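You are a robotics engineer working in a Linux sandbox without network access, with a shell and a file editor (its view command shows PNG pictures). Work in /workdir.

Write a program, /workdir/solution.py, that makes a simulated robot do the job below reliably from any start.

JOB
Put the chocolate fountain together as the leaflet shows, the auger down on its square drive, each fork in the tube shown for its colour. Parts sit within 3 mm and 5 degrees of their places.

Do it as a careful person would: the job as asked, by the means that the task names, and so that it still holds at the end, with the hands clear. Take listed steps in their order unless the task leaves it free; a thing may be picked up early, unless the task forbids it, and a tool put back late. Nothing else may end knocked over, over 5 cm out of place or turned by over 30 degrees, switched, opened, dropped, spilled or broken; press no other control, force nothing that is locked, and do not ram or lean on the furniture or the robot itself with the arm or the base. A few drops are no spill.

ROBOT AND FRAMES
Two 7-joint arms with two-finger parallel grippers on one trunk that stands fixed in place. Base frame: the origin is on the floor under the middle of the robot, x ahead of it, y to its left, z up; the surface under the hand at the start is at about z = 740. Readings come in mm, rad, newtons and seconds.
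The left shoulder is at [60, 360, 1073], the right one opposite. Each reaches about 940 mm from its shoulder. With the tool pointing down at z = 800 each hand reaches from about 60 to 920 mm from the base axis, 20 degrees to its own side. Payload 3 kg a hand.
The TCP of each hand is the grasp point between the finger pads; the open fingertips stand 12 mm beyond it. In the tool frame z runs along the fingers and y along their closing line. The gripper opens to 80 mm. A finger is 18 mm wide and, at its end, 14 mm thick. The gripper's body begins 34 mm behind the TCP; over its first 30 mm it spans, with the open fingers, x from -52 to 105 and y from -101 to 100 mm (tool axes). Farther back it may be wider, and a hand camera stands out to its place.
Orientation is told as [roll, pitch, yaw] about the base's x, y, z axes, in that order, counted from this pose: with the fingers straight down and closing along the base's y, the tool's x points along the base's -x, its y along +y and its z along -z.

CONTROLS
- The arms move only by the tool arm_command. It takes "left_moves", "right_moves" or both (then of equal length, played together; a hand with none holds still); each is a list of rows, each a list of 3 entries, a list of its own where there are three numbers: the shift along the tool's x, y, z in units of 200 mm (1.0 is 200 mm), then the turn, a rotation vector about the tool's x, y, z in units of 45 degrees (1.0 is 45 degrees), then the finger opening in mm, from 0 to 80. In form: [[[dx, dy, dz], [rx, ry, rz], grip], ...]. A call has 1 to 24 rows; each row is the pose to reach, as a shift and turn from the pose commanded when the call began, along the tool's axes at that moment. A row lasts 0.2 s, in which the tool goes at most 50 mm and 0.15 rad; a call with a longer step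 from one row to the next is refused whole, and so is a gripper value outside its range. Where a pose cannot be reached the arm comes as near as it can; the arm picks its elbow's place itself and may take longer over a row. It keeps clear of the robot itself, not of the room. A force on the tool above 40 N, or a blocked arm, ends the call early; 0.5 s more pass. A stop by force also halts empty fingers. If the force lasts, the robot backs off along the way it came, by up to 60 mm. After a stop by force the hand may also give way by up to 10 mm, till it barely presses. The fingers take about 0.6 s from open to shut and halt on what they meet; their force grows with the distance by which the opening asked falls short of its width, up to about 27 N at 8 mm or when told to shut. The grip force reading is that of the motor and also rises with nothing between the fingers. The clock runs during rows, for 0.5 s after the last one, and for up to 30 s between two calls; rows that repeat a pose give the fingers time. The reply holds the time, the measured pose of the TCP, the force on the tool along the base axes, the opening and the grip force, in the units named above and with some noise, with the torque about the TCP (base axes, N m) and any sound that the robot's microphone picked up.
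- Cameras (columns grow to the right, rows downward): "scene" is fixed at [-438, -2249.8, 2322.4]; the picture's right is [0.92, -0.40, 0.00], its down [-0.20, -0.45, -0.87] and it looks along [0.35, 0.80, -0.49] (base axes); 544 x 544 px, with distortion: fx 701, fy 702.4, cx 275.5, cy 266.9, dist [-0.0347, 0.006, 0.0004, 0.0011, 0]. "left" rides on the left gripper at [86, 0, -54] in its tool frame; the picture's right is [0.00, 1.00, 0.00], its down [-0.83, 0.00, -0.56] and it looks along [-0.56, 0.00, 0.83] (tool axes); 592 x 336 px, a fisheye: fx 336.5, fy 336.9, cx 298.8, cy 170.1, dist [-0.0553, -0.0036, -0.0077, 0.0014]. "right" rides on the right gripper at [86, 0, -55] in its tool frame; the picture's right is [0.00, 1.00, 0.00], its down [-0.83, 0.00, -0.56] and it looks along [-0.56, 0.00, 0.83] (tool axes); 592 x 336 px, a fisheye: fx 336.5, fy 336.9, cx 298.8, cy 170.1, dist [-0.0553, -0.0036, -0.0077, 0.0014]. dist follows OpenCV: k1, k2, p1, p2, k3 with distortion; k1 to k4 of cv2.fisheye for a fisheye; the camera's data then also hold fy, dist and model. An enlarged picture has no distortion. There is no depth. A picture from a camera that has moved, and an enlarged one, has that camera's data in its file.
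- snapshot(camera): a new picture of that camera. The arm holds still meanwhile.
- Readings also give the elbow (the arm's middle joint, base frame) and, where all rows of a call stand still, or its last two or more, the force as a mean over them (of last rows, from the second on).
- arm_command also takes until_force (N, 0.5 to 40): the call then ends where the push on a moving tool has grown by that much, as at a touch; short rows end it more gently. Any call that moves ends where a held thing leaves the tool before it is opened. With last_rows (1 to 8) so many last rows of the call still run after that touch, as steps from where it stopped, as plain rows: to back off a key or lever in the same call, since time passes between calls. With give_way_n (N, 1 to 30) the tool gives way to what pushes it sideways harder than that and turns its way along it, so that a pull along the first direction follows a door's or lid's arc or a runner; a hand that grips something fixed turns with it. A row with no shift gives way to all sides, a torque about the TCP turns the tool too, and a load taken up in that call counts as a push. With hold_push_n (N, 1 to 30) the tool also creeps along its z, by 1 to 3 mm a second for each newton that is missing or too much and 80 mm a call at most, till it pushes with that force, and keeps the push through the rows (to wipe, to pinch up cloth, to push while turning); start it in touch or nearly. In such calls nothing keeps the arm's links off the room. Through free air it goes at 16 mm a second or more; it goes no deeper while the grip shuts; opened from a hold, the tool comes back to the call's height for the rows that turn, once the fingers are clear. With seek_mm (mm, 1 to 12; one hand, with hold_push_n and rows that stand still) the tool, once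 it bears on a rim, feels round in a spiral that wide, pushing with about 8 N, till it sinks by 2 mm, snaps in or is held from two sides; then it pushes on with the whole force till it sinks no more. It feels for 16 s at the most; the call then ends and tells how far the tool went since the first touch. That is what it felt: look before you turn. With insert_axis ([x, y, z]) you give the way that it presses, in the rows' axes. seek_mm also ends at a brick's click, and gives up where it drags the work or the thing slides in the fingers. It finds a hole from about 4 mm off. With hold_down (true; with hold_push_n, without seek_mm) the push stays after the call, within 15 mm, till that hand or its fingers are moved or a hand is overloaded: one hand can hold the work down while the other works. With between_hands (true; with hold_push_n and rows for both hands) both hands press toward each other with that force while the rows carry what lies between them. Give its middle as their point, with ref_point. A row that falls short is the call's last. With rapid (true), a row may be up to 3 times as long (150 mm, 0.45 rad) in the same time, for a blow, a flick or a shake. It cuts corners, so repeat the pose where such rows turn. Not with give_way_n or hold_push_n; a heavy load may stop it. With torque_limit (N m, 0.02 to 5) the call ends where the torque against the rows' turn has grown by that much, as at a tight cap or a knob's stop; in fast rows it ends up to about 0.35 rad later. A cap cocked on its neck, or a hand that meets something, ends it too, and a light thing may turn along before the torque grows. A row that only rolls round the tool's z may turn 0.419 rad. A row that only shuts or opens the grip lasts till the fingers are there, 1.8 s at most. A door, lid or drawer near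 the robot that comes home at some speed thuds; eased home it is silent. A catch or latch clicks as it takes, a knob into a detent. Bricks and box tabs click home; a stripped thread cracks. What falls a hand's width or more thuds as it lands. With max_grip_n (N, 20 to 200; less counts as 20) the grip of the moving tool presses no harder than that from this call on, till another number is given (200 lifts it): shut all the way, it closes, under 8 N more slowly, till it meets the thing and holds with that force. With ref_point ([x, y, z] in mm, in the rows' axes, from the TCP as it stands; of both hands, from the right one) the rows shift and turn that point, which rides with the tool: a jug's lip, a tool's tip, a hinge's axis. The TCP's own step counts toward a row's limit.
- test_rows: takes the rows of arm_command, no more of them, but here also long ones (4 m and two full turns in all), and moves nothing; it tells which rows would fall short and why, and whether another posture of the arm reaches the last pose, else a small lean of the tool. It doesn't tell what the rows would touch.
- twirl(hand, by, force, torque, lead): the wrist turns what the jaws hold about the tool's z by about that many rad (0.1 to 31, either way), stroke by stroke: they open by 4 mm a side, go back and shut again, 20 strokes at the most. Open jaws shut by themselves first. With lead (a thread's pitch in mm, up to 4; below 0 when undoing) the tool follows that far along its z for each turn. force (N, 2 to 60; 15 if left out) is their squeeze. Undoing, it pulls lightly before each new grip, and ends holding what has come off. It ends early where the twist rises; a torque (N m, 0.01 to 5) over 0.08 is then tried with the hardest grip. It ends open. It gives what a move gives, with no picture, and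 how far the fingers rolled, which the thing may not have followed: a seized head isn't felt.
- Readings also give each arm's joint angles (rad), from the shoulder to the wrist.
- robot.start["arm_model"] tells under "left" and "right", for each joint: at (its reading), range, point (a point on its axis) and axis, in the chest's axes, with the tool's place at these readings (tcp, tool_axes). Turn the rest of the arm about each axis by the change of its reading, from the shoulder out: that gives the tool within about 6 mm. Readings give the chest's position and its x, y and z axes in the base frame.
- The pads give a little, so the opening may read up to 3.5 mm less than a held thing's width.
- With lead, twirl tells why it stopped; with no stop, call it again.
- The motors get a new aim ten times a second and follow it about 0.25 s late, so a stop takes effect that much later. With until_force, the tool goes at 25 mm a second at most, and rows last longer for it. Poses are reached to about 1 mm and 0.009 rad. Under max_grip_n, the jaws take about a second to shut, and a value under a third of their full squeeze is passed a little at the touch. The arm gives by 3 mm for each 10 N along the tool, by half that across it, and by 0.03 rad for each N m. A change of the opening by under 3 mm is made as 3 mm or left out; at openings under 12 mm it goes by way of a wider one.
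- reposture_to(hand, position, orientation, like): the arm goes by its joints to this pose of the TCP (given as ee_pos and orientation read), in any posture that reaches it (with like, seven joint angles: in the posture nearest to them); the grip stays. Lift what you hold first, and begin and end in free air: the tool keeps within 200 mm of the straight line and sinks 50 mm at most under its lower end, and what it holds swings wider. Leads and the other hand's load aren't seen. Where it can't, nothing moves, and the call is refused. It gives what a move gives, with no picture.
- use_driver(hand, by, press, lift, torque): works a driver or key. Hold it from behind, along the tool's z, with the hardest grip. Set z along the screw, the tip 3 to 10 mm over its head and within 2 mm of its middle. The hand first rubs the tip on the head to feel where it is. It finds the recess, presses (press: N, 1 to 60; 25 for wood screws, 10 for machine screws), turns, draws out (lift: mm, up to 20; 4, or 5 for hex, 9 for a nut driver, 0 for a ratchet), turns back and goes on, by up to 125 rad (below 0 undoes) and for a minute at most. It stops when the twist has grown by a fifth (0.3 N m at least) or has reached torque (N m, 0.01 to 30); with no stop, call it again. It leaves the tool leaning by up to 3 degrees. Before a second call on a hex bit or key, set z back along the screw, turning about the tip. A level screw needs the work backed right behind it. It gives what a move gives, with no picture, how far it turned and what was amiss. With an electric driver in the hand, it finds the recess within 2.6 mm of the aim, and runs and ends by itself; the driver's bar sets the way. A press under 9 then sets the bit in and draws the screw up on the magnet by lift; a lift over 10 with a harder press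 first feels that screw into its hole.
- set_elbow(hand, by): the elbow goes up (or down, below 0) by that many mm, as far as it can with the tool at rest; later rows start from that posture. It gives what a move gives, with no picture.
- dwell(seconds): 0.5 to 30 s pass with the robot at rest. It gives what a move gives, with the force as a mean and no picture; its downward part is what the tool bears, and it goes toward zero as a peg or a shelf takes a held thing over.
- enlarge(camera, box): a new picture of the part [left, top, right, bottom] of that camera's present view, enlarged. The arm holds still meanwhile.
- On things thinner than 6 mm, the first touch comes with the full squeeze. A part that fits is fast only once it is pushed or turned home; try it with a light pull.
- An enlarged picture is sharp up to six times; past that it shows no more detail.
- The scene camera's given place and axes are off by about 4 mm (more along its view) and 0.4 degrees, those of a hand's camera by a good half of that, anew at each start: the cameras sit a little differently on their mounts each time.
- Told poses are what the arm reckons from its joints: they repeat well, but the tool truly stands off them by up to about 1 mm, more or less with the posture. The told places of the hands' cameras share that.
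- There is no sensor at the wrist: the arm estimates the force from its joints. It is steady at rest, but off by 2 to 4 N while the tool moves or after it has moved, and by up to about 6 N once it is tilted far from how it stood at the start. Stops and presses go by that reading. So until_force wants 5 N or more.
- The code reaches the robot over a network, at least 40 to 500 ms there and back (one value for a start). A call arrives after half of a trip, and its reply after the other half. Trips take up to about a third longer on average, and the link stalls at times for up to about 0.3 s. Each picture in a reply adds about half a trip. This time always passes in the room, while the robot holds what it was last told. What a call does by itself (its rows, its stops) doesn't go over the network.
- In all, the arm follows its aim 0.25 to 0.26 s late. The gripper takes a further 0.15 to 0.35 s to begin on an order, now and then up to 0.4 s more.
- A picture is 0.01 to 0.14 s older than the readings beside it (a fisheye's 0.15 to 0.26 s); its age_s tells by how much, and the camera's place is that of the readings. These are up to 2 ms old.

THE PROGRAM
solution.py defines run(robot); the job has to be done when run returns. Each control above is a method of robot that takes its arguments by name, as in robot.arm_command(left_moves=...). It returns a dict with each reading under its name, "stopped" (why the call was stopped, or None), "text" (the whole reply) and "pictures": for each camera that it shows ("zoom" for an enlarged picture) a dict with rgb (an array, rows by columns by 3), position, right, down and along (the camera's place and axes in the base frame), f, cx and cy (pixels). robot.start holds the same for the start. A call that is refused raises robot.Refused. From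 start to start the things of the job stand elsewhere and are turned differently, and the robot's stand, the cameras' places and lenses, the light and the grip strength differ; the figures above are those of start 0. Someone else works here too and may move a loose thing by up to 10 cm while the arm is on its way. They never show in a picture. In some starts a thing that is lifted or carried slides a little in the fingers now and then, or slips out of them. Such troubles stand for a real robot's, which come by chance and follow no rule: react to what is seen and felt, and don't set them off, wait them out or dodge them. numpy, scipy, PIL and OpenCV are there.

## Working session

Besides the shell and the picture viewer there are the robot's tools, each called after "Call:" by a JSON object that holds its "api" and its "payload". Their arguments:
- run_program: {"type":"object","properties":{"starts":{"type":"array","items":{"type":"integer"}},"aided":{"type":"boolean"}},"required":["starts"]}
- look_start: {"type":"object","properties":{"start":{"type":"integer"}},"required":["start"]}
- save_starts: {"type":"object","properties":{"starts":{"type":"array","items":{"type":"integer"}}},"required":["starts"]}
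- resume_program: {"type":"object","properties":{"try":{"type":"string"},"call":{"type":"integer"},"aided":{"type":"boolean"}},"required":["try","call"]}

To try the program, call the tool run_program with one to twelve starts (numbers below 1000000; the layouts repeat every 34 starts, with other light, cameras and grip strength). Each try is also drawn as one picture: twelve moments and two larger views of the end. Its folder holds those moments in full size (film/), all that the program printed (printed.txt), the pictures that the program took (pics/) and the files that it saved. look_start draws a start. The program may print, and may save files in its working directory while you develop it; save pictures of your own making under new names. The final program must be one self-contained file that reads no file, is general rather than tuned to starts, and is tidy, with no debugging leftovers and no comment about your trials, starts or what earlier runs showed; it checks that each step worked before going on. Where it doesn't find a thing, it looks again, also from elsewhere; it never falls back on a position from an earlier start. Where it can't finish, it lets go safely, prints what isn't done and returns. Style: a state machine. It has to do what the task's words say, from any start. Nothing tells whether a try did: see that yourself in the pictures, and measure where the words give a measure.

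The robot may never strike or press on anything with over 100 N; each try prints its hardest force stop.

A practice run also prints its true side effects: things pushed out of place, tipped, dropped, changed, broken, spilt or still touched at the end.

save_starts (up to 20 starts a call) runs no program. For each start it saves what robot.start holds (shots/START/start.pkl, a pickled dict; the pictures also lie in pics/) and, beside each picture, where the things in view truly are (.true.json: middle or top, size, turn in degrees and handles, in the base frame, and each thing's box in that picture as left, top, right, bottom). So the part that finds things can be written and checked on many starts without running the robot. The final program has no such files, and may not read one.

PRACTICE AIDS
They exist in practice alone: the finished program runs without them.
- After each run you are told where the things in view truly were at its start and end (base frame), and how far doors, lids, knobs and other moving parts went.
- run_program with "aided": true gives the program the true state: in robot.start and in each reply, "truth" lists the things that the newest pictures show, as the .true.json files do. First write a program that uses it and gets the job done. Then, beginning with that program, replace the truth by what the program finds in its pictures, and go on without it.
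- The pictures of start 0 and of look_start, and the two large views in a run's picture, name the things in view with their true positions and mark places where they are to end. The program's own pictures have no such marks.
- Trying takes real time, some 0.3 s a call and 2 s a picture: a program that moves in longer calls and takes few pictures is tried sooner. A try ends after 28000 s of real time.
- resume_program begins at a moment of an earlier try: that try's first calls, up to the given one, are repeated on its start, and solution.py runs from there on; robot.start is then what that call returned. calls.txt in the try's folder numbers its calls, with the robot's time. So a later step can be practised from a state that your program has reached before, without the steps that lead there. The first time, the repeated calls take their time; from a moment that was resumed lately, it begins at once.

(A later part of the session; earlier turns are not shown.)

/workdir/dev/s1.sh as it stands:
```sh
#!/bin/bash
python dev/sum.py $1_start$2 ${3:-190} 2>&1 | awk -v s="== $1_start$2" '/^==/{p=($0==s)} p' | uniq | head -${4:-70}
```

Call:
{"api": "run_program", "payload": {"starts": [16,18,24,25,26,27,19,31,7,15,28,20], "aided": true}}

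```text
start 16: the program ran to its end; ended at 1178 s after 723 calls; force stops 0; side effects: none; picture: runs/027_start16/film.png
truly, at the start (base frame, mm): fountain base middle [641.0, -3.0, 797.0], turned -88.0 degrees; fountain basin middle [564.0, 244.0, 760.0], turned 169.0 degrees; riser tube middle [810.0, -71.0, 774.0], turned 119.0 degrees; large tier middle [533.0, 455.0, 758.0], turned -10.0 degrees; riser tube middle [812.0, -346.0, 774.0], turned 92.0 degrees; medium tier middle [915.0, 472.0, 757.0], turned -103.0 degrees; riser tube middle [629.0, -359.0, 774.0], turned 64.0 degrees; small tier middle [789.0, 208.0, 756.0], turned 0.0 degrees; fountain crown middle [847.0, -244.0, 756.0], turned 67.0 degrees; auger middle [775.0, 349.0, 850.0], turned -68.0 degrees; dipping fork middle [699.0, -249.0, 760.0], turned -97.0 degrees; dipping fork middle [708.0, -177.0, 760.0], turned -97.0 degrees; dipping fork middle [695.0, -284.0, 760.0], turned -97.0 degrees; dipping fork middle [704.0, -213.0, 760.0], turned -97.0 degrees; fork rest middle [690.0, -229.0, 749.0], turned -97.0 degrees; narrow pot middle [775.0, 349.0, 777.0], turned -68.0 degrees
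truly, at the end (base frame, mm): fountain base middle [641.0, -3.0, 797.0], turned -88.0 degrees; fountain basin middle [641.0, 30.0, 845.0], turned 155.0 degrees; riser tube middle [641.0, 29.0, 876.0], turned 6.0 degrees; large tier middle [642.0, 29.0, 879.0], turned -71.0 degrees; riser tube middle [641.0, 30.0, 987.0], turned 129.0 degrees; medium tier middle [641.0, 30.0, 936.0], turned -28.0 degrees; riser tube middle [641.0, 30.0, 931.0], turned 154.0 degrees; small tier middle [641.0, 30.0, 993.0], turned -8.0 degrees; fountain crown middle [641.0, 29.0, 1025.0], turned 96.0 degrees; auger middle [640.0, 30.0, 941.0], turned -92.0 degrees; dipping fork middle [589.0, -98.0, 832.0], turned -37.0 degrees; dipping fork middle [627.0, -97.0, 832.0], turned 3.0 degrees; dipping fork middle [665.0, -95.0, 832.0], turned -28.0 degrees; dipping fork middle [704.0, -94.0, 832.0], turned 52.0 degrees; door slab middle [581.0, -495.0, 774.0], turned -90.0 degrees; side wall middle [623.0, -495.0, 776.0], turned -90.0 degrees
END progress 13 troubles {} calls 723 cpu 68 t 1177.6

start 18: the program ran to its end; ended at 1131 s after 754 calls; force stops 0; side effects: none; picture: runs/027_start18/film.png
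truly, at the start (base frame, mm): fountain base middle [577.0, -19.0, 797.0], turned -19.0 degrees; fountain basin middle [551.0, 243.0, 760.0], turned -87.0 degrees; riser tube middle [775.0, -88.0, 774.0], turned 138.0 degrees; large tier middle [546.0, 447.0, 758.0], turned 67.0 degrees; riser tube middle [441.0, -283.0, 774.0], turned 150.0 degrees; medium tier middle [844.0, 402.0, 757.0], turned 59.0 degrees; riser tube middle [856.0, -230.0, 774.0], turned -12.0 degrees; small tier middle [739.0, 184.0, 756.0], turned -20.0 degrees; fountain crown middle [778.0, 43.0, 756.0], turned 85.0 degrees; auger middle [763.0, 279.0, 850.0], turned -89.0 degrees; dipping fork middle [643.0, -257.0, 760.0], turned -79.0 degrees; dipping fork middle [629.0, -187.0, 760.0], turned -79.0 degrees; dipping fork middle [650.0, -293.0, 760.0], turned -79.0 degrees; dipping fork middle [636.0, -222.0, 760.0], turned -79.0 degrees; narrow pot middle [763.0, 279.0, 777.0], turned -89.0 degrees; fork rest middle [628.0, -242.0, 749.0], turned -79.0 degrees
truly, at the end (base frame, mm): fountain base middle [577.0, -19.0, 797.0], turned -19.0 degrees; fountain basin middle [547.0, -7.0, 845.0], turned -111.0 degrees; riser tube middle [547.0, -7.0, 876.0], turned 152.0 degrees; large tier middle [547.0, -7.0, 879.0], turned 22.0 degrees; riser tube middle [547.0, -7.0, 931.0], turned 173.0 degrees; medium tier middle [547.0, -7.0, 936.0], turned -91.0 degrees; riser tube middle [548.0, -7.0, 987.0], turned 2.0 degrees; small tier middle [547.0, -7.0, 993.0], turned -95.0 degrees; fountain crown middle [548.0, -7.0, 1025.0], turned 153.0 degrees; auger middle [546.0, -6.0, 941.0], turned -108.0 degrees; dipping fork middle [647.0, -102.0, 832.0], turned 70.0 degrees; dipping fork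 middle [660.0, -67.0, 832.0], turned 71.0 degrees; dipping fork middle [671.0, -30.0, 832.0], turned 70.0 degrees; dipping fork middle [683.0, 5.0, 832.0], turned 70.0 degrees; door slab middle [531.0, -495.0, 774.0], turned -90.0 degrees; side wall middle [573.0, -495.0, 776.0], turned -90.0 degrees
END progress 13 troubles {} calls 754 cpu 78 t 1130.7

start 24: the program ran to its end; ended at 1497 s after 980 calls; force stops 1, the hardest at 40 N; side effects: none; picture: runs/027_start24/film.png
truly, at the start (base frame, mm): fountain base middle [629.0, -5.0, 797.0], turned -87.0 degrees; fountain basin middle [660.0, 255.0, 760.0], turned -90.0 degrees; riser tube middle [532.0, -252.0, 774.0], turned 153.0 degrees; large tier middle [537.0, 449.0, 758.0], turned -107.0 degrees; riser tube middle [953.0, -264.0, 774.0], turned 147.0 degrees; medium tier middle [787.0, 437.0, 757.0], turned 156.0 degrees; riser tube middle [697.0, -340.0, 774.0], turned -161.0 degrees; small tier middle [825.0, 196.0, 756.0], turned -93.0 degrees; fountain crown middle [817.0, 42.0, 756.0], turned -101.0 degrees; auger middle [865.0, 291.0, 850.0], turned -65.0 degrees; dipping fork middle [673.0, -235.0, 760.0], turned -92.0 degrees; dipping fork middle [675.0, -163.0, 760.0], turned -92.0 degrees; dipping fork middle [671.0, -271.0, 760.0], turned -92.0 degrees; dipping fork middle [674.0, -199.0, 760.0], turned -92.0 degrees; fork rest middle [661.0, -217.0, 749.0], turned -92.0 degrees; narrow pot middle [865.0, 291.0, 777.0], turned -65.0 degrees
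truly, at the end (base frame, mm): fountain base middle [629.0, -5.0, 797.0], turned -87.0 degrees; fountain basin middle [628.0, 28.0, 845.0], turned -113.0 degrees; large tier middle [630.0, 27.0, 879.0], turned -144.0 degrees; riser tube middle [630.0, 28.0, 987.0], turned 52.0 degrees; medium tier middle [630.0, 27.0, 936.0], turned 119.0 degrees; small tier middle [630.0, 28.0, 993.0], turned -151.0 degrees; fountain crown middle [629.0, 28.0, 1025.0], turned 42.0 degrees; auger middle [628.0, 28.0, 941.0], turned -86.0 degrees; dipping fork middle [578.0, -102.0, 832.0], turned -37.0 degrees; dipping fork middle [616.0, -100.0, 832.0], turned 4.0 degrees; dipping fork middle [655.0, -96.0, 832.0], turned 54.0 degrees; dipping fork middle [693.0, -94.0, 832.0], turned 3.0 degrees; door slab middle [581.0, -495.0, 774.0], turned -90.0 degrees; side wall middle [623.0, -495.0, 776.0], turned -90.0 degrees
END progress 13 troubles {1: 1, 9: 1, 10: 1} calls 980 cpu 128 t 1496.9

start 25: the program ran to its end; ended at 1414 s after 869 calls; force stops 0; side effects: none; picture: runs/027_start25/film.png
truly, at the start (base frame, mm): fountain base middle [541.0, -48.0, 797.0], turned -178.0 degrees; fountain basin middle [529.0, 248.0, 760.0], turned -116.0 degrees; riser tube middle [757.0, 82.0, 774.0], turned 64.0 degrees; large tier middle [497.0, 471.0, 758.0], turned -179.0 degrees; riser tube middle [429.0, -291.0, 774.0], turned 81.0 degrees; medium tier middle [835.0, 440.0, 757.0], turned -14.0 degrees; riser tube middle [912.0, -294.0, 774.0], turned 150.0 degrees; small tier middle [769.0, 186.0, 756.0], turned -87.0 degrees; fountain crown middle [745.0, -54.0, 756.0], turned 101.0 degrees; auger middle [704.0, 285.0, 850.0], turned -94.0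 degrees; dipping fork middle [617.0, -243.0, 760.0], turned -90.0 degrees; dipping fork middle [617.0, -171.0, 760.0], turned -90.0 degrees; dipping fork middle [617.0, -279.0, 760.0], turned -90.0 degrees; dipping fork middle [617.0, -207.0, 760.0], turned -90.0 degrees; fork rest middle [605.0, -225.0, 749.0], turned -90.0 degrees; side wall middle [573.0, -495.0, 776.0], turned -90.0 degrees
truly, at the end (base frame, mm): fountain base middle [541.0, -48.0, 797.0], turned -178.0 degrees; fountain basin middle [575.0, -49.0, 845.0], turned -136.0 degrees; riser tube middle [575.0, -49.0, 876.0], turned 48.0 degrees; large tier middle [575.0, -49.0, 879.0], turned 98.0 degrees; riser tube middle [575.0, -48.0, 931.0], turned 105.0 degrees; medium tier middle [576.0, -48.0, 936.0], turned -54.0 degrees; riser tube middle [576.0, -48.0, 987.0], turned 8.0 degrees; small tier middle [576.0, -49.0, 993.0], turned -111.0 degrees; fountain crown middle [576.0, -49.0, 1025.0], turned -176.0 degrees; auger middle [575.0, -48.0, 941.0], turned -88.0 degrees; dipping fork middle [446.0, 4.0, 832.0], turned -88.0 degrees; dipping fork middle [448.0, -34.0, 832.0], turned -88.0 degrees; dipping fork middle [450.0, -72.0, 832.0], turned -88.0 degrees; dipping fork middle [450.0, -109.0, 832.0], turned -88.0 degrees; door slab middle [531.0, -495.0, 774.0], turned -90.0 degrees; side wall middle [573.0, -495.0, 776.0], turned -90.0 degrees
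END progress 13 troubles {3: 1} calls 869 cpu 104 t 1413.6

start 26: the program ran to its end; ended at 1582 s after 843 calls; force stops 0; side effects: none; picture: runs/027_start26/film.png
truly, at the start (base frame, mm): fountain base middle [523.0, 50.0, 797.0], turned 150.0 degrees; fountain basin middle [633.0, 319.0, 760.0], turned -93.0 degrees; riser tube middle [809.0, 106.0, 774.0], turned -50.0 degrees; large tier middle [647.0, 530.0, 758.0], turned 97.0 degrees; riser tube middle [827.0, -132.0, 774.0], turned 149.0 degrees; medium tier middle [933.0, 505.0, 757.0], turned -83.0 degrees; riser tube middle [712.0, -112.0, 774.0], turned 97.0 degrees; small tier middle [802.0, 217.0, 756.0], turned -170.0 degrees; fountain crown middle [721.0, 60.0, 756.0], turned -15.0 degrees; auger middle [857.0, 367.0, 850.0], turned -81.0 degrees; dipping fork middle [532.0, -214.0, 760.0], turned -116.0 degrees; dipping fork middle [564.0, -149.0, 760.0], turned -116.0 degrees; dipping fork middle [516.0, -246.0, 760.0], turned -116.0 degrees; dipping fork middle [548.0, -181.0, 760.0], turned -116.0 degrees; fork rest middle [529.0, -192.0, 749.0], turned -116.0 degrees
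truly, at the end (base frame, mm): fountain base middle [523.0, 50.0, 797.0], turned 150.0 degrees; fountain basin middle [551.0, 33.0, 845.0], turned -116.0 degrees; large tier middle [551.0, 34.0, 879.0], turned 15.0 degrees; riser tube middle [552.0, 33.0, 987.0], turned 171.0 degrees; medium tier middle [552.0, 34.0, 936.0], turned 30.0 degrees; small tier middle [552.0, 33.0, 993.0], turned 167.0 degrees; fountain crown middle [552.0, 33.0, 1025.0], turned -146.0 degrees; auger middle [551.0, 33.0, 941.0], turned -126.0 degrees; dipping fork middle [471.0, 146.0, 832.0], turned -121.0 degrees; dipping fork middle [452.0, 113.0, 832.0], turned -135.0 degrees; dipping fork middle [432.0, 81.0, 832.0], turned -120.0 degrees; dipping fork middle [414.0, 48.0, 832.0], turned -120.0 degrees; door slab middle [581.0, -445.0, 774.0], turned -90.0 degrees; side wall middle [623.0, -445.0, 776.0], turned -90.0 degrees
END progress 13 troubles {1: 1, 8: 1} calls 843 cpu 113 t 1582.1

start 27: the program ran to its end; ended at 1567 s after 862 calls; force stops 0; side effects: none; picture: runs/027_start27/film.png
truly, at the start (base frame, mm): fountain base middle [498.0, 102.0, 797.0], turned 132.0 degrees; fountain basin middle [616.0, 375.0, 760.0], turned -80.0 degrees; riser tube middle [802.0, 8.0, 774.0], turned -131.0 degrees; large tier middle [547.0, 611.0, 758.0], turned -47.0 degrees; riser tube middle [513.0, -93.0, 774.0], turned -172.0 degrees; medium tier middle [928.0, 569.0, 757.0], turned -74.0 degrees; riser tube middle [805.0, -140.0, 774.0], turned -128.0 degrees; small tier middle [821.0, 323.0, 756.0], turned -100.0 degrees; fountain crown middle [706.0, 68.0, 756.0], turned -64.0 degrees; auger middle [834.0, 446.0, 850.0], turned -92.0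 degrees; dipping fork middle [664.0, -169.0, 760.0], turned -85.0 degrees; dipping fork middle [659.0, -97.0, 760.0], turned -85.0 degrees; dipping fork middle [667.0, -205.0, 760.0], turned -85.0 degrees; dipping fork middle [661.0, -133.0, 760.0], turned -85.0 degrees; door slab middle [581.0, -395.0, 774.0], turned -90.0 degrees; side wall middle [623.0, -395.0, 776.0], turned -90.0 degrees
truly, at the end (base frame, mm): fountain base middle [498.0, 102.0, 797.0], turned 132.0 degrees; fountain basin middle [519.0, 76.0, 845.0], turned -108.0 degrees; riser tube middle [518.0, 77.0, 931.0], turned 4.0 degrees; large tier middle [519.0, 76.0, 879.0], turned -152.0 degrees; riser tube middle [519.0, 77.0, 876.0], turned 173.0 degrees; medium tier middle [518.0, 78.0, 936.0], turned -150.0 degrees; riser tube middle [518.0, 77.0, 987.0], turned -98.0 degrees; small tier middle [518.0, 78.0, 993.0], turned -161.0 degrees; fountain crown middle [519.0, 77.0, 1025.0], turned -134.0 degrees; auger middle [519.0, 76.0, 941.0], turned -134.0 degrees; dipping fork middle [477.0, 209.0, 832.0], turned -145.0 degrees; dipping fork middle [449.0, 183.0, 832.0], turned -138.0 degrees; dipping fork middle [420.0, 158.0, 832.0], turned -138.0 degrees; dipping fork middle [392.0, 134.0, 832.0], turned -138.0 degrees; door slab middle [581.0, -395.0, 774.0], turned -90.0 degrees; side wall middle [623.0, -395.0, 776.0], turned -90.0 degrees
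END progress 13 troubles {4: 6, 7: 1} calls 862 cpu 144 t 1567.2

start 19: the program ran to its end; ended at 1191 s after 727 calls; force stops 0; side effects: none; picture: runs/027_start19/film.png
truly, at the start (base frame, mm): fountain base middle [589.0, 44.0, 797.0], turned 90.0 degrees; fountain basin middle [590.0, 283.0, 760.0], turned -94.0 degrees; riser tube middle [820.0, 127.0, 774.0], turned 108.0 degrees; large tier middle [628.0, 520.0, 758.0], turned 157.0 degrees; riser tube middle [617.0, -236.0, 774.0], turned 90.0 degrees; medium tier middle [920.0, 457.0, 757.0], turned -180.0 degrees; riser tube middle [761.0, -330.0, 774.0], turned 111.0 degrees; small tier middle [786.0, 306.0, 756.0], turned -74.0 degrees; fountain crown middle [784.0, -15.0, 756.0], turned 140.0 degrees; auger middle [908.0, 338.0, 850.0], turned -67.0 degrees; dipping fork middle [794.0, -169.0, 760.0], turned -92.0 degrees; dipping fork middle [797.0, -97.0, 760.0], turned -92.0 degrees; dipping fork middle [793.0, -205.0, 760.0], turned -92.0 degrees; dipping fork middle [796.0, -133.0, 760.0], turned -92.0 degrees; door slab middle [631.0, -445.0, 774.0], turned -90.0 degrees; fork rest middle [783.0, -150.0, 749.0], turned -92.0 degrees
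truly, at the end (base frame, mm): fountain base middle [589.0, 44.0, 797.0], turned 90.0 degrees; fountain basin middle [589.0, 10.0, 845.0], turned -117.0 degrees; riser tube middle [589.0, 10.0, 931.0], turned 92.0 degrees; large tier middle [589.0, 10.0, 879.0], turned 90.0 degrees; riser tube middle [589.0, 10.0, 876.0], turned 113.0 degrees; medium tier middle [589.0, 9.0, 936.0], turned -75.0 degrees; riser tube middle [590.0, 9.0, 987.0], turned 89.0 degrees; small tier middle [590.0, 9.0, 993.0], turned -97.0 degrees; fountain crown middle [590.0, 9.0, 1025.0], turned -55.0 degrees; auger middle [589.0, 11.0, 941.0], turned -177.0 degrees; dipping fork middle [645.0, 138.0, 832.0], turned -180.0 degrees; dipping fork middle [607.0, 137.0, 832.0], turned -180.0 degrees; dipping fork middle [569.0, 137.0, 832.0], turned -164.0 degrees; dipping fork middle [532.0, 137.0, 832.0], turned -180.0 degrees; door slab middle [631.0, -445.0, 774.0], turned -90.0 degrees
END progress 13 troubles {} calls 727 cpu 67 t 1190.8

start 31: the program ran to its end; ended at 1295 s after 823 calls; force stops 1, the hardest at 40 N; side effects: none; picture: runs/027_start31/film.png
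truly, at the start (base frame, mm): fountain base middle [630.0, -34.0, 797.0], turned 1.0 degrees; fountain basin middle [561.0, 219.0, 760.0], turned -31.0 degrees; riser tube middle [808.0, 13.0, 774.0], turned 37.0 degrees; large tier middle [551.0, 472.0, 758.0], turned 85.0 degrees; riser tube middle [819.0, -80.0, 774.0], turned 136.0 degrees; medium tier middle [874.0, 421.0, 757.0], turned 162.0 degrees; riser tube middle [727.0, -374.0, 774.0], turned -108.0 degrees; small tier middle [794.0, 167.0, 756.0], turned -99.0 degrees; fountain crown middle [875.0, -239.0, 756.0], turned -67.0 degrees; auger middle [800.0, 287.0, 850.0], turned -104.0 degrees; dipping fork middle [699.0, -272.0, 760.0], turned -91.0 degrees; dipping fork middle [701.0, -200.0, 760.0], turned -91.0 degrees; dipping fork middle [698.0, -308.0, 760.0], turned -91.0 degrees; dipping fork middle [700.0, -236.0, 760.0], turned -91.0 degrees; fork rest middle [688.0, -254.0, 749.0], turned -91.0 degrees; narrow pot middle [800.0, 287.0, 777.0], turned -104.0 degrees
truly, at the end (base frame, mm): fountain base middle [630.0, -34.0, 797.0], turned 1.0 degrees; fountain basin middle [597.0, -33.0, 845.0], turned -53.0 degrees; riser tube middle [597.0, -33.0, 876.0], turned -151.0 degrees; large tier middle [596.0, -33.0, 879.0], turned -5.0 degrees; riser tube middle [597.0, -33.0, 931.0], turned 2.0 degrees; medium tier middle [597.0, -33.0, 936.0], turned 5.0 degrees; riser tube middle [598.0, -33.0, 987.0], turned 13.0 degrees; small tier middle [598.0, -33.0, 993.0], turned -91.0 degrees; fountain crown middle [598.0, -33.0, 1025.0], turned 143.0 degrees; auger middle [596.0, -33.0, 941.0], turned -174.0 degrees; dipping fork middle [723.0, -89.0, 832.0], turned 90.0 degrees; dipping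 fork middle [724.0, -51.0, 832.0], turned 91.0 degrees; dipping fork middle [722.0, -13.0, 832.0], turned 91.0 degrees; dipping fork middle [722.0, 25.0, 832.0], turned 90.0 degrees; door slab middle [581.0, -495.0, 774.0], turned -90.0 degrees; side wall middle [623.0, -495.0, 776.0], turned -90.0 degrees
END progress 13 troubles {} calls 823 cpu 71 t 1294.5

start 7: the program ran to its end; ended at 829 s after 510 calls; force stops 0; side effects: none; picture: runs/027_start7/film.png
truly, at the start (base frame, mm): fountain base middle [418.0, 49.0, 797.0], turned -152.0 degrees; fountain basin middle [594.0, 297.0, 760.0], turned -83.0 degrees; riser tube middle [686.0, 105.0, 774.0], turned 140.0 degrees; large tier middle [391.0, 486.0, 758.0], turned 107.0 degrees; riser tube middle [913.0, -246.0, 774.0], turned 173.0 degrees; medium tier middle [916.0, 502.0, 757.0], turned 125.0 degrees; riser tube middle [922.0, -145.0, 774.0], turned 94.0 degrees; small tier middle [767.0, 240.0, 756.0], turned -96.0 degrees; fountain crown middle [756.0, -9.0, 756.0], turned -163.0 degrees; auger middle [772.0, 359.0, 850.0], turned -79.0 degrees; dipping fork middle [724.0, -164.0, 760.0], turned -101.0 degrees; dipping fork middle [738.0, -93.0, 760.0], turned -101.0 degrees; dipping fork middle [717.0, -199.0, 760.0], turned -101.0 degrees; dipping fork middle [731.0, -129.0, 760.0], turned -101.0 degrees; fork rest middle [716.0, -144.0, 749.0], turned -101.0 degrees; gable wall middle [657.0, -445.0, 796.0], turned -90.0 degrees
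truly, at the end (base frame, mm): fountain base middle [418.0, 49.0, 797.0], turned -152.0 degrees; fountain basin middle [448.0, 63.0, 845.0], turned -113.0 degrees; riser tube middle [447.0, 64.0, 876.0], turned 125.0 degrees; large tier middle [447.0, 64.0, 879.0], turned 47.0 degrees; riser tube middle [936.0, -180.0, 774.0], turned 170.0 degrees; medium tier middle [447.0, 64.0, 936.0], turned -85.0 degrees; riser tube middle [447.0, 64.0, 932.0], turned -131.0 degrees; small tier middle [767.0, 240.0, 756.0], turned -96.0 degrees; fountain crown middle [756.0, -9.0, 756.0], turned -163.0 degrees; auger middle [772.0, 359.0, 850.0], turned -79.0 degrees; dipping fork middle [724.0, -164.0, 760.0], turned -101.0 degrees; dipping fork middle [738.0, -93.0, 760.0], turned -101.0 degrees; dipping fork middle [717.0, -199.0, 760.0], turned -101.0 degrees; dipping fork middle [731.0, -129.0, 760.0], turned -101.0 degrees; door slab middle [531.0, -445.0, 774.0], turned -90.0 degrees; side wall middle [573.0, -445.0, 776.0], turned -90.0 degrees
END progress 5 troubles {5: 8} calls 510 cpu 157 t 829.0

start 15: the program ran to its end; ended at 1447 s after 930 calls; force stops 0; side effects: none; picture: runs/027_start15/film.png
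truly, at the start (base frame, mm): fountain base middle [552.0, 13.0, 797.0], turned -18.0 degrees; fountain basin middle [619.0, 254.0, 760.0], turned -94.0 degrees; riser tube middle [911.0, -271.0, 774.0], turned 157.0 degrees; large tier middle [585.0, 494.0, 758.0], turned 44.0 degrees; riser tube middle [618.0, -256.0, 774.0], turned -96.0 degrees; medium tier middle [924.0, 482.0, 757.0], turned -110.0 degrees; riser tube middle [855.0, -354.0, 774.0], turned -129.0 degrees; small tier middle [800.0, 158.0, 756.0], turned -88.0 degrees; fountain crown middle [784.0, -54.0, 756.0], turned -93.0 degrees; auger middle [815.0, 276.0, 850.0], turned -93.0 degrees; dipping fork middle [744.0, -242.0, 760.0], turned -103.0 degrees; dipping fork middle [761.0, -172.0, 760.0], turned -103.0 degrees; dipping fork middle [736.0, -277.0, 760.0], turned -103.0 degrees; dipping fork middle [753.0, -207.0, 760.0], turned -103.0 degrees; fork rest middle [737.0, -222.0, 749.0], turned -103.0 degrees; side wall middle [623.0, -495.0, 776.0], turned -90.0 degrees
truly, at the end (base frame, mm): fountain base middle [552.0, 13.0, 797.0], turned -18.0 degrees; fountain basin middle [521.0, 23.0, 845.0], turned -125.0 degrees; large tier middle [521.0, 23.0, 879.0], turned -52.0 degrees; medium tier middle [521.0, 23.0, 936.0], turned 17.0 degrees; riser tube middle [520.0, 23.0, 987.0], turned -57.0 degrees; small tier middle [520.0, 22.0, 993.0], turned -82.0 degrees; fountain crown middle [520.0, 23.0, 1025.0], turned -78.0 degrees; auger middle [520.0, 24.0, 941.0], turned -109.0 degrees; dipping fork middle [625.0, -70.0, 832.0], turned 72.0 degrees; dipping fork middle [637.0, -34.0, 832.0], turned 72.0 degrees; dipping fork middle [647.0, 2.0, 832.0], turned 72.0 degrees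; dipping fork middle [658.0, 38.0, 832.0], turned 72.0 degrees; door slab middle [581.0, -495.0, 774.0], turned -90.0 degrees; side wall middle [623.0, -495.0, 776.0], turned -90.0 degrees
END progress 13 troubles {2: 1, 5: 1, 12: 1} calls 930 cpu 126 t 1446.7

start 28: the program ran to its end; ended at 1649 s after 941 calls; force stops 0; side effects: none; picture: runs/027_start28/film.png
truly, at the start (base frame, mm): fountain base middle [656.0, -2.0, 797.0], turned -83.0 degrees; fountain basin middle [626.0, 288.0, 760.0], turned 103.0 degrees; riser tube middle [756.0, -181.0, 774.0], turned 161.0 degrees; large tier middle [595.0, 499.0, 758.0], turned 98.0 degrees; riser tube middle [582.0, -362.0, 774.0], turned 51.0 degrees; medium tier middle [915.0, 450.0, 757.0], turned 70.0 degrees; riser tube middle [791.0, -325.0, 774.0], turned 120.0 degrees; small tier middle [803.0, 187.0, 756.0], turned -81.0 degrees; fountain crown middle [929.0, -288.0, 756.0], turned -27.0 degrees; auger middle [843.0, 304.0, 850.0], turned -96.0 degrees; dipping fork middle [613.0, -246.0, 760.0], turned -93.0 degrees; dipping fork middle [617.0, -174.0, 760.0], turned -93.0 degrees; dipping fork middle [611.0, -282.0, 760.0], turned -93.0 degrees; dipping fork middle [615.0, -210.0, 760.0], turned -93.0 degrees; fork rest middle [602.0, -228.0, 749.0], turned -93.0 degrees; gable wall middle [707.0, -495.0, 796.0], turned -90.0 degrees
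truly, at the end (base frame, mm): fountain base middle [656.0, -2.0, 797.0], turned -83.0 degrees; fountain basin middle [652.0, 31.0, 845.0], turned 81.0 degrees; large tier middle [653.0, 31.0, 879.0], turned -10.0 degrees; riser tube middle [652.0, 30.0, 987.0], turned 75.0 degrees; medium tier middle [652.0, 31.0, 936.0], turned 176.0 degrees; riser tube middle [652.0, 30.0, 931.0], turned 151.0 degrees; small tier middle [652.0, 30.0, 993.0], turned -126.0 degrees; fountain crown middle [652.0, 30.0, 1025.0], turned -117.0 degrees; auger middle [652.0, 31.0, 941.0], turned -84.0 degrees; dipping fork middle [612.0, -100.0, 832.0], turned 7.0 degrees; dipping fork middle [650.0, -97.0, 832.0], turned 7.0 degrees; dipping fork middle [688.0, -91.0, 832.0], turned 7.0 degrees; dipping fork middle [726.0, -87.0, 832.0], turned 7.0 degrees; door slab middle [581.0, -495.0, 774.0], turned -90.0 degrees; side wall middle [623.0, -495.0, 776.0], turned -90.0 degrees
END progress 13 troubles {2: 1, 5: 1, 11: 4} calls 937 cpu 117 t 1648.8

start 20: the program ran to its end; ended at 1138 s after 694 calls; force stops 0; side effects: none; picture: runs/027_start20/film.png
truly, at the start (base frame, mm): fountain base middle [567.0, -10.0, 797.0], turned -96.0 degrees; fountain basin middle [583.0, 257.0, 760.0], turned -3.0 degrees; riser tube middle [538.0, -287.0, 774.0], turned -150.0 degrees; large tier middle [663.0, 459.0, 758.0], turned -82.0 degrees; riser tube middle [888.0, -282.0, 774.0], turned -36.0 degrees; medium tier middle [890.0, 449.0, 757.0], turned -150.0 degrees; riser tube middle [651.0, -366.0, 774.0], turned -126.0 degrees; small tier middle [778.0, 189.0, 756.0], turned -86.0 degrees; fountain crown middle [801.0, -253.0, 756.0], turned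 -75.0 degrees; auger middle [789.0, 299.0, 850.0], turned -105.0 degrees; dipping fork middle [667.0, -243.0, 760.0], turned -90.0 degrees; dipping fork middle [667.0, -171.0, 760.0], turned -90.0 degrees; dipping fork middle [667.0, -279.0, 760.0], turned -90.0 degrees; dipping fork middle [667.0, -207.0, 760.0], turned -90.0 degrees; fork rest middle [655.0, -225.0, 749.0], turned -90.0 degrees; narrow pot middle [789.0, 299.0, 777.0], turned -105.0 degrees
truly, at the end (base frame, mm): fountain base middle [567.0, -10.0, 797.0], turned -96.0 degrees; fountain basin middle [572.0, 22.0, 845.0], turned -15.0 degrees; riser tube middle [572.0, 22.0, 876.0], turned -119.0 degrees; large tier middle [571.0, 23.0, 879.0], turned -140.0 degrees; riser tube middle [572.0, 22.0, 987.0], turned -170.0 degrees; medium tier middle [572.0, 23.0, 936.0], turned -37.0 degrees; riser tube middle [572.0, 23.0, 931.0], turned -141.0 degrees; small tier middle [572.0, 22.0, 993.0], turned -63.0 degrees; fountain crown middle [572.0, 22.0, 1025.0], turned -45.0 degrees; auger middle [571.0, 23.0, 941.0], turned -90.0 degrees; dipping fork middle [501.0, -98.0, 832.0], turned -46.0 degrees; dipping fork middle [539.0, -101.0, 832.0], turned -46.0 degrees; dipping fork middle [578.0, -105.0, 832.0], turned -35.0 degrees; dipping fork middle [616.0, -108.0, 832.0], turned 54.0 degrees; door slab middle [581.0, -495.0, 774.0], turned -90.0 degrees; side wall middle [623.0, -495.0, 776.0], turned -90.0 degrees
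END progress 13 troubles {} calls 694 cpu 64 t 1138.3
```

```bash
cd /workdir; dev/s1.sh 027 7 170 40; dev/s1.sh 027 27 170 45
```

```text
== 027_start7
[300 t453] take seat riser right 13 pick[ 909.5 -246.5 801.6 187.5 24. ] drop[ 447.9 64.1 1014.6 45. 24. ]
   fit#308 riser 0.10 d[11.3 16.1 -0. ] up[0. 0.] ERR[-15.2 -50.4 0.5] tilt0 take
take: the riser is not where it was
search: the right hand finds no free way
[507 t808] give_up
not done: riser, small tier, auger, crown, red fork, yellow fork, green fork, blue fork
== 027_start27
[235 t426] take seat medium tier left -13 pick[920.6 568. 777.7 180. 48. ] drop[523.6 74.2 956.7 -30. 48. ]
seat: the left hand finds no free way
resurvey: the left hand finds no free way
   go#261 left [921. 569.2 958.1 180.1 48.3] off 16.9 swivel 41 slack -18 q[0.19, 1.18, -0.77, 1.03, 1.55, 0.55, 2.08]
resurvey: the left hand finds no free way
   go#262 left [920.6 569.2 971.2 180. 48.3] off 17.4 swivel 41 slack -20 q[0.19, 1.16, -0.77, 1.05, 1.55, 0.56, 2.07]
   down#308 high -3.8 foot-off [-0.1 0.4] yaw 38 F[-0.6, 2.6, -2.4]
    locate#340 medium tier lead[419. 310. 757.] -> 0.72 [419.7 311.2 757.1] tilt 0 ERR[-0.3 0.2 0.1] tilt0 cpu 6
[461 t846] take seat auger left 16 pick[833. 448. 950.9 7.5 -30. ] drop[ 518.9 77. 1041.9 -15. -30. ]
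   fit#468 pot 0.40 d[ 3.5 0.1 -0. ] up[0. 0.] ERR[2.5 2.1 0.5] tilt0 take
   fit#468 auger 0.64 d[13.6 -3.8 -0.1] up[ 4.4 -1. ] 2nd 0.58 ERR[ 0.8 0. -0.3] tilt4 dyaw-2.9 take
   STOP 476 stopped in row 5 (left hand): the held thing left the tool; the commanded pose is now the measured one [[830.0, 447.2, 991.6]]
    locate#509 auger lead[827. 445. 850.5] -> 0.47 [827.2 445.6 851.2] tilt 0 ERR[-0.8 0.6 1.2] tilt0 cpu 25
[593 t1098] take plant yellow fork right 23 pick[645.6 -97.7 766.4 184.5 0. ] drop[448.7 183.8 899. -48.2 0. ]
   fit#602 yellow fork 0.76 d[-4.3 -1. -0.1] up-175.5 ERR[-3.8 -0.5 -0.2] tilt90 take
   fit#622 yellow fork 0.74 d[ 0.9 -2. -5.7] up[ 0.3 -0.4] 2nd 0.74 ERR[ 0.4 -0.4 -1.4] tilt0 hand_over
[660 t1210] take plant blue fork right 23 pick[ 648.8 -133.8 766.4 184.6 0. ] drop[392.1 133.1 899. -48.2 0. ]
   fit#688 blue fork 0.69 d[ 1. -1.6 -4.7] up[ 0.4 -0.4] 2nd 0.69 ERR[ 0.2 -0.2 -0.7] tilt0 hand_over
[721 t1320] take plant red fork right 23 pick[ 643.3 -169.9 766.4 184.3 0. ] drop[477. 209.1 899. -48.2 0. ]
   fit#751 red fork 0.73 d[ 0.2 -0.8 -5.2] up[0.1 0.2] 2nd 0.73 ERR[ 0.7 -0.8 -2. ] tilt1 hand_over
[790 t1441] take plant green fork right 22 pick[ 653.8 -205.2 766.5 191.9 0. ] drop[420.4 158.5 899. -48.2 0. ]
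   fit#802 green fork 0.71 d[-3.9 -1.4 -0. ] up-175.4 ERR[-3.2 -0.3 -0.1] tilt90 take
[859 t1561] finish
the fountain is assembled
```

```bash
cd /workdir; dev/s1.sh 027 28 160 45; dev/s1.sh 027 24 160 40; dev/s1.sh 027 31 160 20
```

```text
== 027_start28
[166 t299] take seat large tier left 22 pick[594.5 497.5 777. 75. 0. ] drop[651.3 31.5 898. -30. 0. ]
   STOP 181 stopped in row 5 (left hand): the held thing left the tool; the commanded pose is now the measured one [[596.2, 499.3, 806.5]]
    locate#216 large tier lead[599. 494.5 758. ] -> 0.63 [599.9 495.6 758.7] tilt 1 ERR[-0.1 -0.4 0.7] tilt0 cpu 5
[343 t614] take seat riser right 24 pick[ 581. -362. 799. -15. 0.] drop[ 653.4 30.2 1012. 30. 0. ]
   fit#350 riser 0.10 d[ -0.7 -10.3 -0. ] up[0. 0.] ERR[89.3 -8.3 0.5] tilt0 take
take: the riser is not where it was
    locate#383 riser lead[ 489.5 -363.5 774.5] -> 0.72 [ 490.7 -363.3 774.2] tilt 0 ERR[-0.3 0.7 0.2] tilt0 cpu 4
[463 t822] take seat auger left 16 pick[843.5 302.5 950.9 -7.5 -30. ] drop[ 652.9 29.2 1041.9 -30. -30. ]
   fit#467 pot 0.37 d[ 5.1 -0.5 -0. ] up[0. 0.] ERR[ 5.6 -2. 0.5] tilt0 take
   down#482 high 13.0 foot-off [ 0.4 -0.5] yaw -30 F[-0.3, 0.5, 2.8]
[648 t1136] take plant green fork left 15 pick[ 589.4 -280.9 768.4 -205.8 17. ] drop[686.2 -92.7 899. 97.2 0. ]
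   fit#686 green fork 0.73 d[1.9 0.1 2.2] up[ 0.3 -1.4] 2nd 0.72 ERR[0.3 0. 3.2] tilt0 hand_over
[717 t1256] take aside yellow fork left 18 pick[ 554.6 -170.3 767.8 -183.3 10. ] drop[463. -70. 754.4 0. 10. ]
[755 t1323] take plant yellow fork left 24 pick[422.6 -69.9 753. 0. 0. ] drop[648.5 -97.5 899. 97.2 0. ]
   fit#758 yellow fork 0.73 d[ 2.4 0. -0.1] up0.2 ERR[ 5. -0. 0.4] tilt90 take
   STOP 774 stopped in row 6 (left hand): the arm was blocked; the commanded pose is now the measured one [[392.6, 85.9, 997.5]]
hand_over: the left arm was stopped: stopped in row 6 (left hand): the arm was blocked; the commanded pose is now the measured one
   STOP 776 stopped in row 2 (left hand): the arm was blocked; the commanded pose is now the measured one [[396.4, 70.2, 1022.2]]
resurvey: the left arm was stopped: stopped in row 2 (left hand): the arm was blocked; the commanded pose is now the measured one
   STOP 777 stopped in row 3 (left hand): the arm was blocked (forearm on something outside); the commanded pose is now th [[387.1, 64.9, 1027.9]]
recover: the left arm was stopped: stopped in row 3 (left hand): the arm was blocked (forearm on something outside); the commanded pose is now the measured one
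   STOP 781 stopped in row 4 (left hand): the arm was blocked (forearm on something outside); the commanded pose is now th [[401.9, 70.2, 1055.8]]
resurvey: the left arm was stopped: stopped in row 4 (left hand): the arm was blocked (forearm on something outside); the commanded pose is now the measured one
   fit#828 yellow fork 0.70 d[ 0.3 2.5 -8.1] up[0. 1.1] 2nd 0.70 ERR[-0.2 1.5 -2.6] tilt0 hand_over
[934 t1642] finish
the fountain is assembled
== 027_start24
[84 t133] take aside crown left 21 pick[ 816.5 41.5 773.1 -172.5 17. ] drop[420. -50. 773.1 -45. 17. ]
[144 t237] take seat riser left 24 pick[ 531.5 -252.5 799. -52.5 0. ] drop[628. 28.2 900. -30. 0. ]
   fit#149 riser 0.06 d[-16.1 7.5 -0. ] up[0. 0.] ERR[ 28.4 -51. 0.5] tilt0 take
take: the riser is not where it was
    locate#181 riser lead[ 485. -194. 774.5] -> 0.73 [ 486.4 -193.3 774.3] tilt 0 ERR[-0.6 0.7 0.3] tilt0 cpu 5
[337 t545] take seat riser right 8 pick[ 945.3 -267.2 801.7 -150. 48. ] drop[ 627.6 32.3 1014.7 112.5 48. ]
   down#388 high 13.1 foot-off [ 0.1 -0.5] yaw 112 F[-1.4, 0.8, -1.6]
   down#396 high 13.4 foot-off [0.5 0.1] yaw 112 F[-1.9, 2.2, -0.5]
   down#402 high 12.7 foot-off [1.6 0.1] yaw 112 F[-0.7, 1.1, -0.3]
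   down#408 high 0.3 foot-off [-0.6 1.2] yaw 112 F[0.1, 0.9, 0.6]
[460 t716] take seat auger left 14 pick[863. 290.5 951. 7.5 -35. ] drop[ 629.3 27.7 1042. -52.5 -35. ]
   fit#468 pot 0.32 d[ 6.6 1. -0. ] up[0. 0.] ERR[4.6 0.5 0.5] tilt0 take
   down#485 high 173.6 foot-off [-0.4 -1.2] yaw -52 F[-1.5, 1.3, 3.2]
   down#493 high 113.5 foot-off [ 0.2 -0.8] yaw -52 F[-1.8, 1.6, 0.4]
   down#499 high 111.4 foot-off [2. 0.4] yaw -52 F[-0.2, 1.2, 0.7]
   down#503 high 14.1 foot-off [-0.8 3. ] yaw -52 F[-0.1, 1.3, 1.5]
[553 t839] take plant red fork right 14 pick[ 658. -233.9 766.4 177.7 0. ] drop[ 580.7 -100.6 899. 53.5 0. ]
   fit#562 red fork 0.75 d[-4.1 -0.1 0. ] up177.9 ERR[-5.1 0.7 -0.1] tilt90 take
   fit#580 red fork 0.75 d[ 0.8 -0.5 -4.8] up[ 0.4 -0.7] 2nd 0.74 ERR[-0.7 0.8 -0.1] tilt0 hand_over
check_seated: the red fork is not seen in its place
    locate#655 red fork lead[ 580.7 -100.6 832. ] -> 0.86 [ 578.2 -102.5 831.7] tilt 0 ERR[ 0.2 -0.5 -0.3] tilt0 cpu 5
[662 t999] take plant green fork right 13 pick[ 648.7 -269.7 766.3 177.8 0. ] drop[ 656.5 -96. 899. -216.5 0. ]
   fit#666 green fork 0.77 d[-3.8 0.2 0. ] up177.7 ERR[-4. 0.4 -0.2] tilt90 take
   fit#716 tube 0.84 d[-3.4 1.4 0. ] up[0. 0.] ERR[0.2 3.3 0. ] tilt0 plant
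   fit#722 green fork 0.81 d[ 1.8 -0.5 3.2] up[0. 0.] ERR[-0.1 1. 3.2] tilt0 check_seated
check_seated: the green fork is not seen in its place
    locate#759 green fork lead[656.5 -96. 832. ] -> 0.80 [653.4 -95.7 831.3] tilt 0 ERR[-1.6 0.3 -0.7] tilt0 cpu 5
[766 t1164] take aside yellow fork right 13 pick[ 733.4 -164.8 768.5 -9.8 17. ] drop[ 420. -109. 755.1 -90. 17. ]
[797 t1215] take plant yellow fork left 18 pick[419.9 -36.3 754.4 67.5 10. ] drop[618.6 -98.3 899. 93.5 0. ]
   fit#837 yellow fork 0.73 d[ 0.3 1. -4.3] up[0.1 0.7] 2nd 0.73 ERR[ 0.3 0.5 -1.8] tilt0 hand_over
[873 t1330] take aside blue fork right 14 pick[ 732.2 -200.8 768.5 -2.3 17. ] drop[ 420. -109. 755.1 -90. 17. ]
   down#897 high -6.2 foot-off [0.6 1.1] yaw -90 F[-2.4, -1.5, 2.1]
[899 t1370] take plant blue fork left 18 pick[420.2 -34.9 754.4 67.5 10. ] drop[694.5 -93.6 899. 93.5 0. ]
   fit#911 blue fork 0.80 d[-1.3 2.2 -0. ] up90.6 ERR[-0.4 3.3 0.5] tilt90 take
[976 t1489] finish
the fountain is assembled
== 027_start31
[94 t165] take seat basin left 22 pick[561.5 218.5 769. -15. 0. ] drop[596.5 -32.2 854. -37.5 0. ]
   STOP 103 stopped in row 1 (left hand): the force on the tool passed its limit at 40 N (the readings are from after the [[561.0, 220.4, 768.7]]
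[371 t588] take seat auger left 19 pick[800. 284.5 950.4 -7.5 -20. ] drop[ 598.1 -31.5 1041.4 -37.5 -20. ]
   down#397 high 12.3 foot-off [-0.3 -0.3] yaw -38 F[-0.7, 0.1, 2.6]
[526 t822] take plant yellow fork right 11 pick[ 687.2 -200.3 768.4 141.4 -15. ] drop[ 724. -51.1 899. -179.5 0. ]
   fit#558 yellow fork 0.78 d[-0.4 -2.2 2. ] up[-0.1 -0.8] 2nd 0.78 ERR[ 0.1 -0.6 -3.5] tilt0 hand_over
   fit#558 yellow fork 0.80 d[ 0.4 -0.1 -0.3] up[-0.2 -0.4] 2nd 0.79 ERR[ 0.2 -1. -3.5] tilt0 hand_over
[599 t936] take aside green fork right 7 pick[ 635.9 -307.8 766.6 186.2 0. ] drop[420. 73. 753. 90. 0.]
   fit#628 green fork 0.77 d[-0.1 6.9 -3.7] up90.7 2nd 0.77 ERR[0.4 7. 0.4] tilt91 put_aside
[717 t1125] take aside red fork left 3 pick[ 636.6 -271.8 769.4 -188.6 36. ] drop[ 420. -113. 756. -90. 36.]
   fit#751 red fork 0.83 d[-0.5 2.3 2.3] up-90.4 2nd 0.83 ERR[-0.1 1.8 -5.7] tilt91 put_aside
[817 t1282] finish
the fountain is assembled
```

```bash
cd /workdir; sed -n '/^\[300 /,$p' runs/027_start7/log.txt | cut -c1-190 | head -24; grep mounts runs/027_start7/log.txt; echo; sed -n '/^\[755 /,/^\[83/p' runs/027_start28/log.txt | cut -c1-190 | head -30; sed -n 762,784p runs/027_start28/calls.txt | tr '\n' ';'; echo; sed -n '/^\[235 /,/^\[30/p' runs/027_start27/log.txt | cut -c1-190 | head -30
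```

```text
[300 t453] take seat riser right 13 pick[ 909.5 -246.5  801.6  187.5   24. ] drop[ 447.9   64.1 1014.6   45.    24. ]
   fit#308 riser 0.10 d[11.3 16.1 -0. ] up[0. 0.] ERR[-15.2 -50.4   0.5] tilt0
take: the riser is not where it was
[308 t466] recover
[310 t469] resurvey
    leads [[932, -182, 774], [910, -246, 762], [469, 148, 762], [525, 27, 762], [512, 63, 860], [414, 120, 860], [414, 7, 860]]
[339 t508] search
search: the right hand finds no free way
[339 t508] recover
[341 t526] resurvey
    leads [[932, -182, 774], [910, -246, 762], [469, 148, 762], [524, 28, 762], [512, 63, 860], [414, 120, 860], [414, 7, 860]]
[367 t558] search
search: the right hand finds no free way
[367 t558] recover
[369 t575] resurvey
    leads [[932, -180, 774], [910, -246, 762], [468, 148, 762], [524, 26, 762], [512, 63, 860], [414, 120, 860], [414, 7, 860]]
[395 t606] search
search: the right hand finds no free way
[395 t606] recover
[397 t624] resurvey
    leads [[932, -182, 774], [910, -246, 762], [469, 148, 762], [524, 26, 762], [512, 63, 860], [414, 120, 860], [414, 7, 860]]
[423 t658] search
search: the right hand finds no free way
[423 t658] recover
   mounts {'left': [0.44, -0.13, 1.88, 0.02, -0.24, 0.01], 'right': [-0.6, 2.31, -3.41, -0.07, -0.0, -0.03]} [447.7  63.1 840. ] -152.48226794635502 left 636.0 edge 246.0 far 1017.9999999999955

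[755 t1323] take plant yellow fork left 24 pick[422.6 -69.9 753.    0.    0. ] drop[648.5 -97.5 899.   97.2   0. ]
   fit#758 yellow fork 0.73 d[ 2.4  0.  -0.1] up0.2 ERR[ 5.  -0.   0.4] tilt90
[765 t1337] hand_over
   go#771 left [ 408.1   55.  1009.1  -60.1  -45.4] off 1.3 swivel -20 slack 5 q[1.6, -0.41, -1.03, 2.88, -0.21, -0.22, -0.35]
   STOP 774 stopped in row 6 (left hand): the arm was blocked; the commanded pose is now the measured one [[392.6, 85.9, 997.5]]
hand_over: the left arm was stopped: stopped in row 6 (left hand): the arm was blocked; the commanded pose is now the measured one
[774 t1360] recover
   go#775 left [ 396.9   69.2 1022.1  -74.3  -55.4] off 1.1 swivel -45 slack 44 q[1.78, -0.74, -1.54, 2.78, -1.27, -0.15, 0.08]
[775 t1363] resurvey
   STOP 776 stopped in row 2 (left hand): the arm was blocked; the commanded pose is now the measured one [[396.4, 70.2, 1022.2]]
    leads [[581, -362, 762], [708, 112, 762], [604, 99, 762], [717, 31, 860], [620, 87, 860], [620, -25, 860]]
resurvey: the left arm was stopped: stopped in row 2 (left hand): the arm was blocked; the commanded pose is now the measured one
[776 t1364] recover
   STOP 777 stopped in row 3 (left hand): the arm was blocked (forearm on something outside); the commanded pose is now th [[387.1, 64.9, 1027.9]]
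recover: the left arm was stopped: stopped in row 3 (left hand): the arm was blocked (forearm on something outside); the commanded pose is now the measured one
[777 t1366] recover
   go#780 left [ 392.3   48.  1052.5  -73.9  -54.7] off 1.0 swivel -43 slack 35 q[1.75, -0.76, -1.39, 2.78, -1.15, -0.08, 0.07]
[780 t1374] resurvey
   STOP 781 stopped in row 4 (left hand): the arm was blocked (forearm on something outside); the commanded pose is now th [[401.9, 70.2, 1055.8]]
    leads [[581, -362, 762], [708, 112, 762], [604, 99, 762], [717, 31, 860], [620, 87, 860], [620, -25, 860]]
resurvey: the left arm was stopped: stopped in row 4 (left hand): the arm was blocked (forearm on something outside); the commanded pose is now the measured one
[781 t1376] recover
[784 t1382] resurvey
    leads [[581, -362, 762], [708, 112, 762], [604, 99, 762], [717, 31, 860], [620, 87, 860], [620, -25, 860]]
[809 t1420] relieve
[809 t1420] hand_over
   fit#828 yellow fork 0.70 d[ 0.3  2.5 -8.1] up[0.  1.1] 2nd 0.70 ERR[-0.2  1.5 -2.6] tilt0
   fit#828 yellow fork 0.69 d[-1.6  1.  -0.1] up[-0.4  0.2] 2nd 0.69 ERR[-0.6  0.7 -0.2] tilt0
[838 t1475] plant
762 1330.8 s arm_command;763 1333.9 s arm_command;764 1335.3 s arm_command;765 1337.1 s arm_command;766 1339.0 s arm_command;767 1341.3 s arm_command;768 1343.3 s arm_command;769 1345.3 s arm_command;770 1346.7 s reposture_to;771 1348.6 s arm_command;772 1352.0 s reposture_to;773 1354.7 s reposture_to;774 1360.3 s arm_command;775 1362.6 s arm_command;776 1363.7 s arm_command;777 1366.4 s arm_command;778 1369.3 s reposture_to;779 1372.0 s reposture_to;780 1373.8 s arm_command;781 1376.2 s arm_command;782 1378.6 s reposture_to;783 1380.7 s reposture_to;784 1382.2 s arm_command;
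[235 t426] take seat medium tier left -13 pick[920.6 568.  777.7 180.   48. ] drop[523.6  74.2 956.7 -30.   48. ]
   fit#249 medium tier 0.73 d[ 2.4  1.3 -0.1] up[0. 0.] 2nd 0.62 ERR[ 0.4  0.3 -0.1] tilt0
   go#256 left [921.5 569.3 809.7 180.1  48.5] off 1.9 swivel 42 slack 6 q[0.06, 1.44, -0.62, 0.78, 1.59, 0.41, 2.02]
[256 t467] seat
seat: the left hand finds no free way
[256 t467] recover
   go#257 left [920.8 569.2 838.  180.   48.3] off 0.6 swivel 40 slack 6 q[0.09, 1.36, -0.62, 0.87, 1.57, 0.43, 2.01]
[257 t470] resurvey
resurvey: the left hand finds no free way
[257 t470] recover
   go#258 left [920.7 569.5 867.5 180.1  48.3] off 1.3 swivel 38 slack 6 q[0.1, 1.29, -0.63, 0.93, 1.54, 0.46, 2.03]
[258 t473] resurvey
resurvey: the left hand finds no free way
[258 t473] recover
   go#259 left [921.3 569.1 898.5 180.1  48.1] off 1.0 swivel 37 slack -5 q[0.12, 1.23, -0.64, 0.99, 1.52, 0.47, 2.04]
[259 t476] resurvey
resurvey: the left hand finds no free way
[259 t476] recover
   go#260 left [920.8 569.5 927.9 180.1  48.3] off 0.4 swivel 36 slack -11 q[0.14, 1.17, -0.66, 1.02, 1.48, 0.49, 2.07]
[260 t479] resurvey
resurvey: the left hand finds no free way
[260 t479] recover
   go#261 left [921.  569.2 958.1 180.1  48.3] off 16.9 swivel 41 slack -18 q[0.19, 1.18, -0.77, 1.03, 1.55, 0.55, 2.08]
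[261 t482] resurvey
resurvey: the left hand finds no free way
[261 t482] recover
   go#262 left [920.6 569.2 971.2 180.   48.3] off 17.4 swivel 41 slack -20 q[0.19, 1.16, -0.77, 1.05, 1.55, 0.56, 2.07]
[262 t484] resurvey
   go#263 left [ 790.5  568.  1053.9  179.6   48.8] off 1.3 swivel 27 slack 7 q[0.46, 0.61, -0.87, 1.72, 1.52, 0.52, 1.8]
   go#264 left [ 779.5  531.5 1031.   157.2   45.6] off 0.8 swivel 23 slack 20 q[0.38, 0.56, -0.8, 1.74, 1.44, 0.8, 1.53]
```

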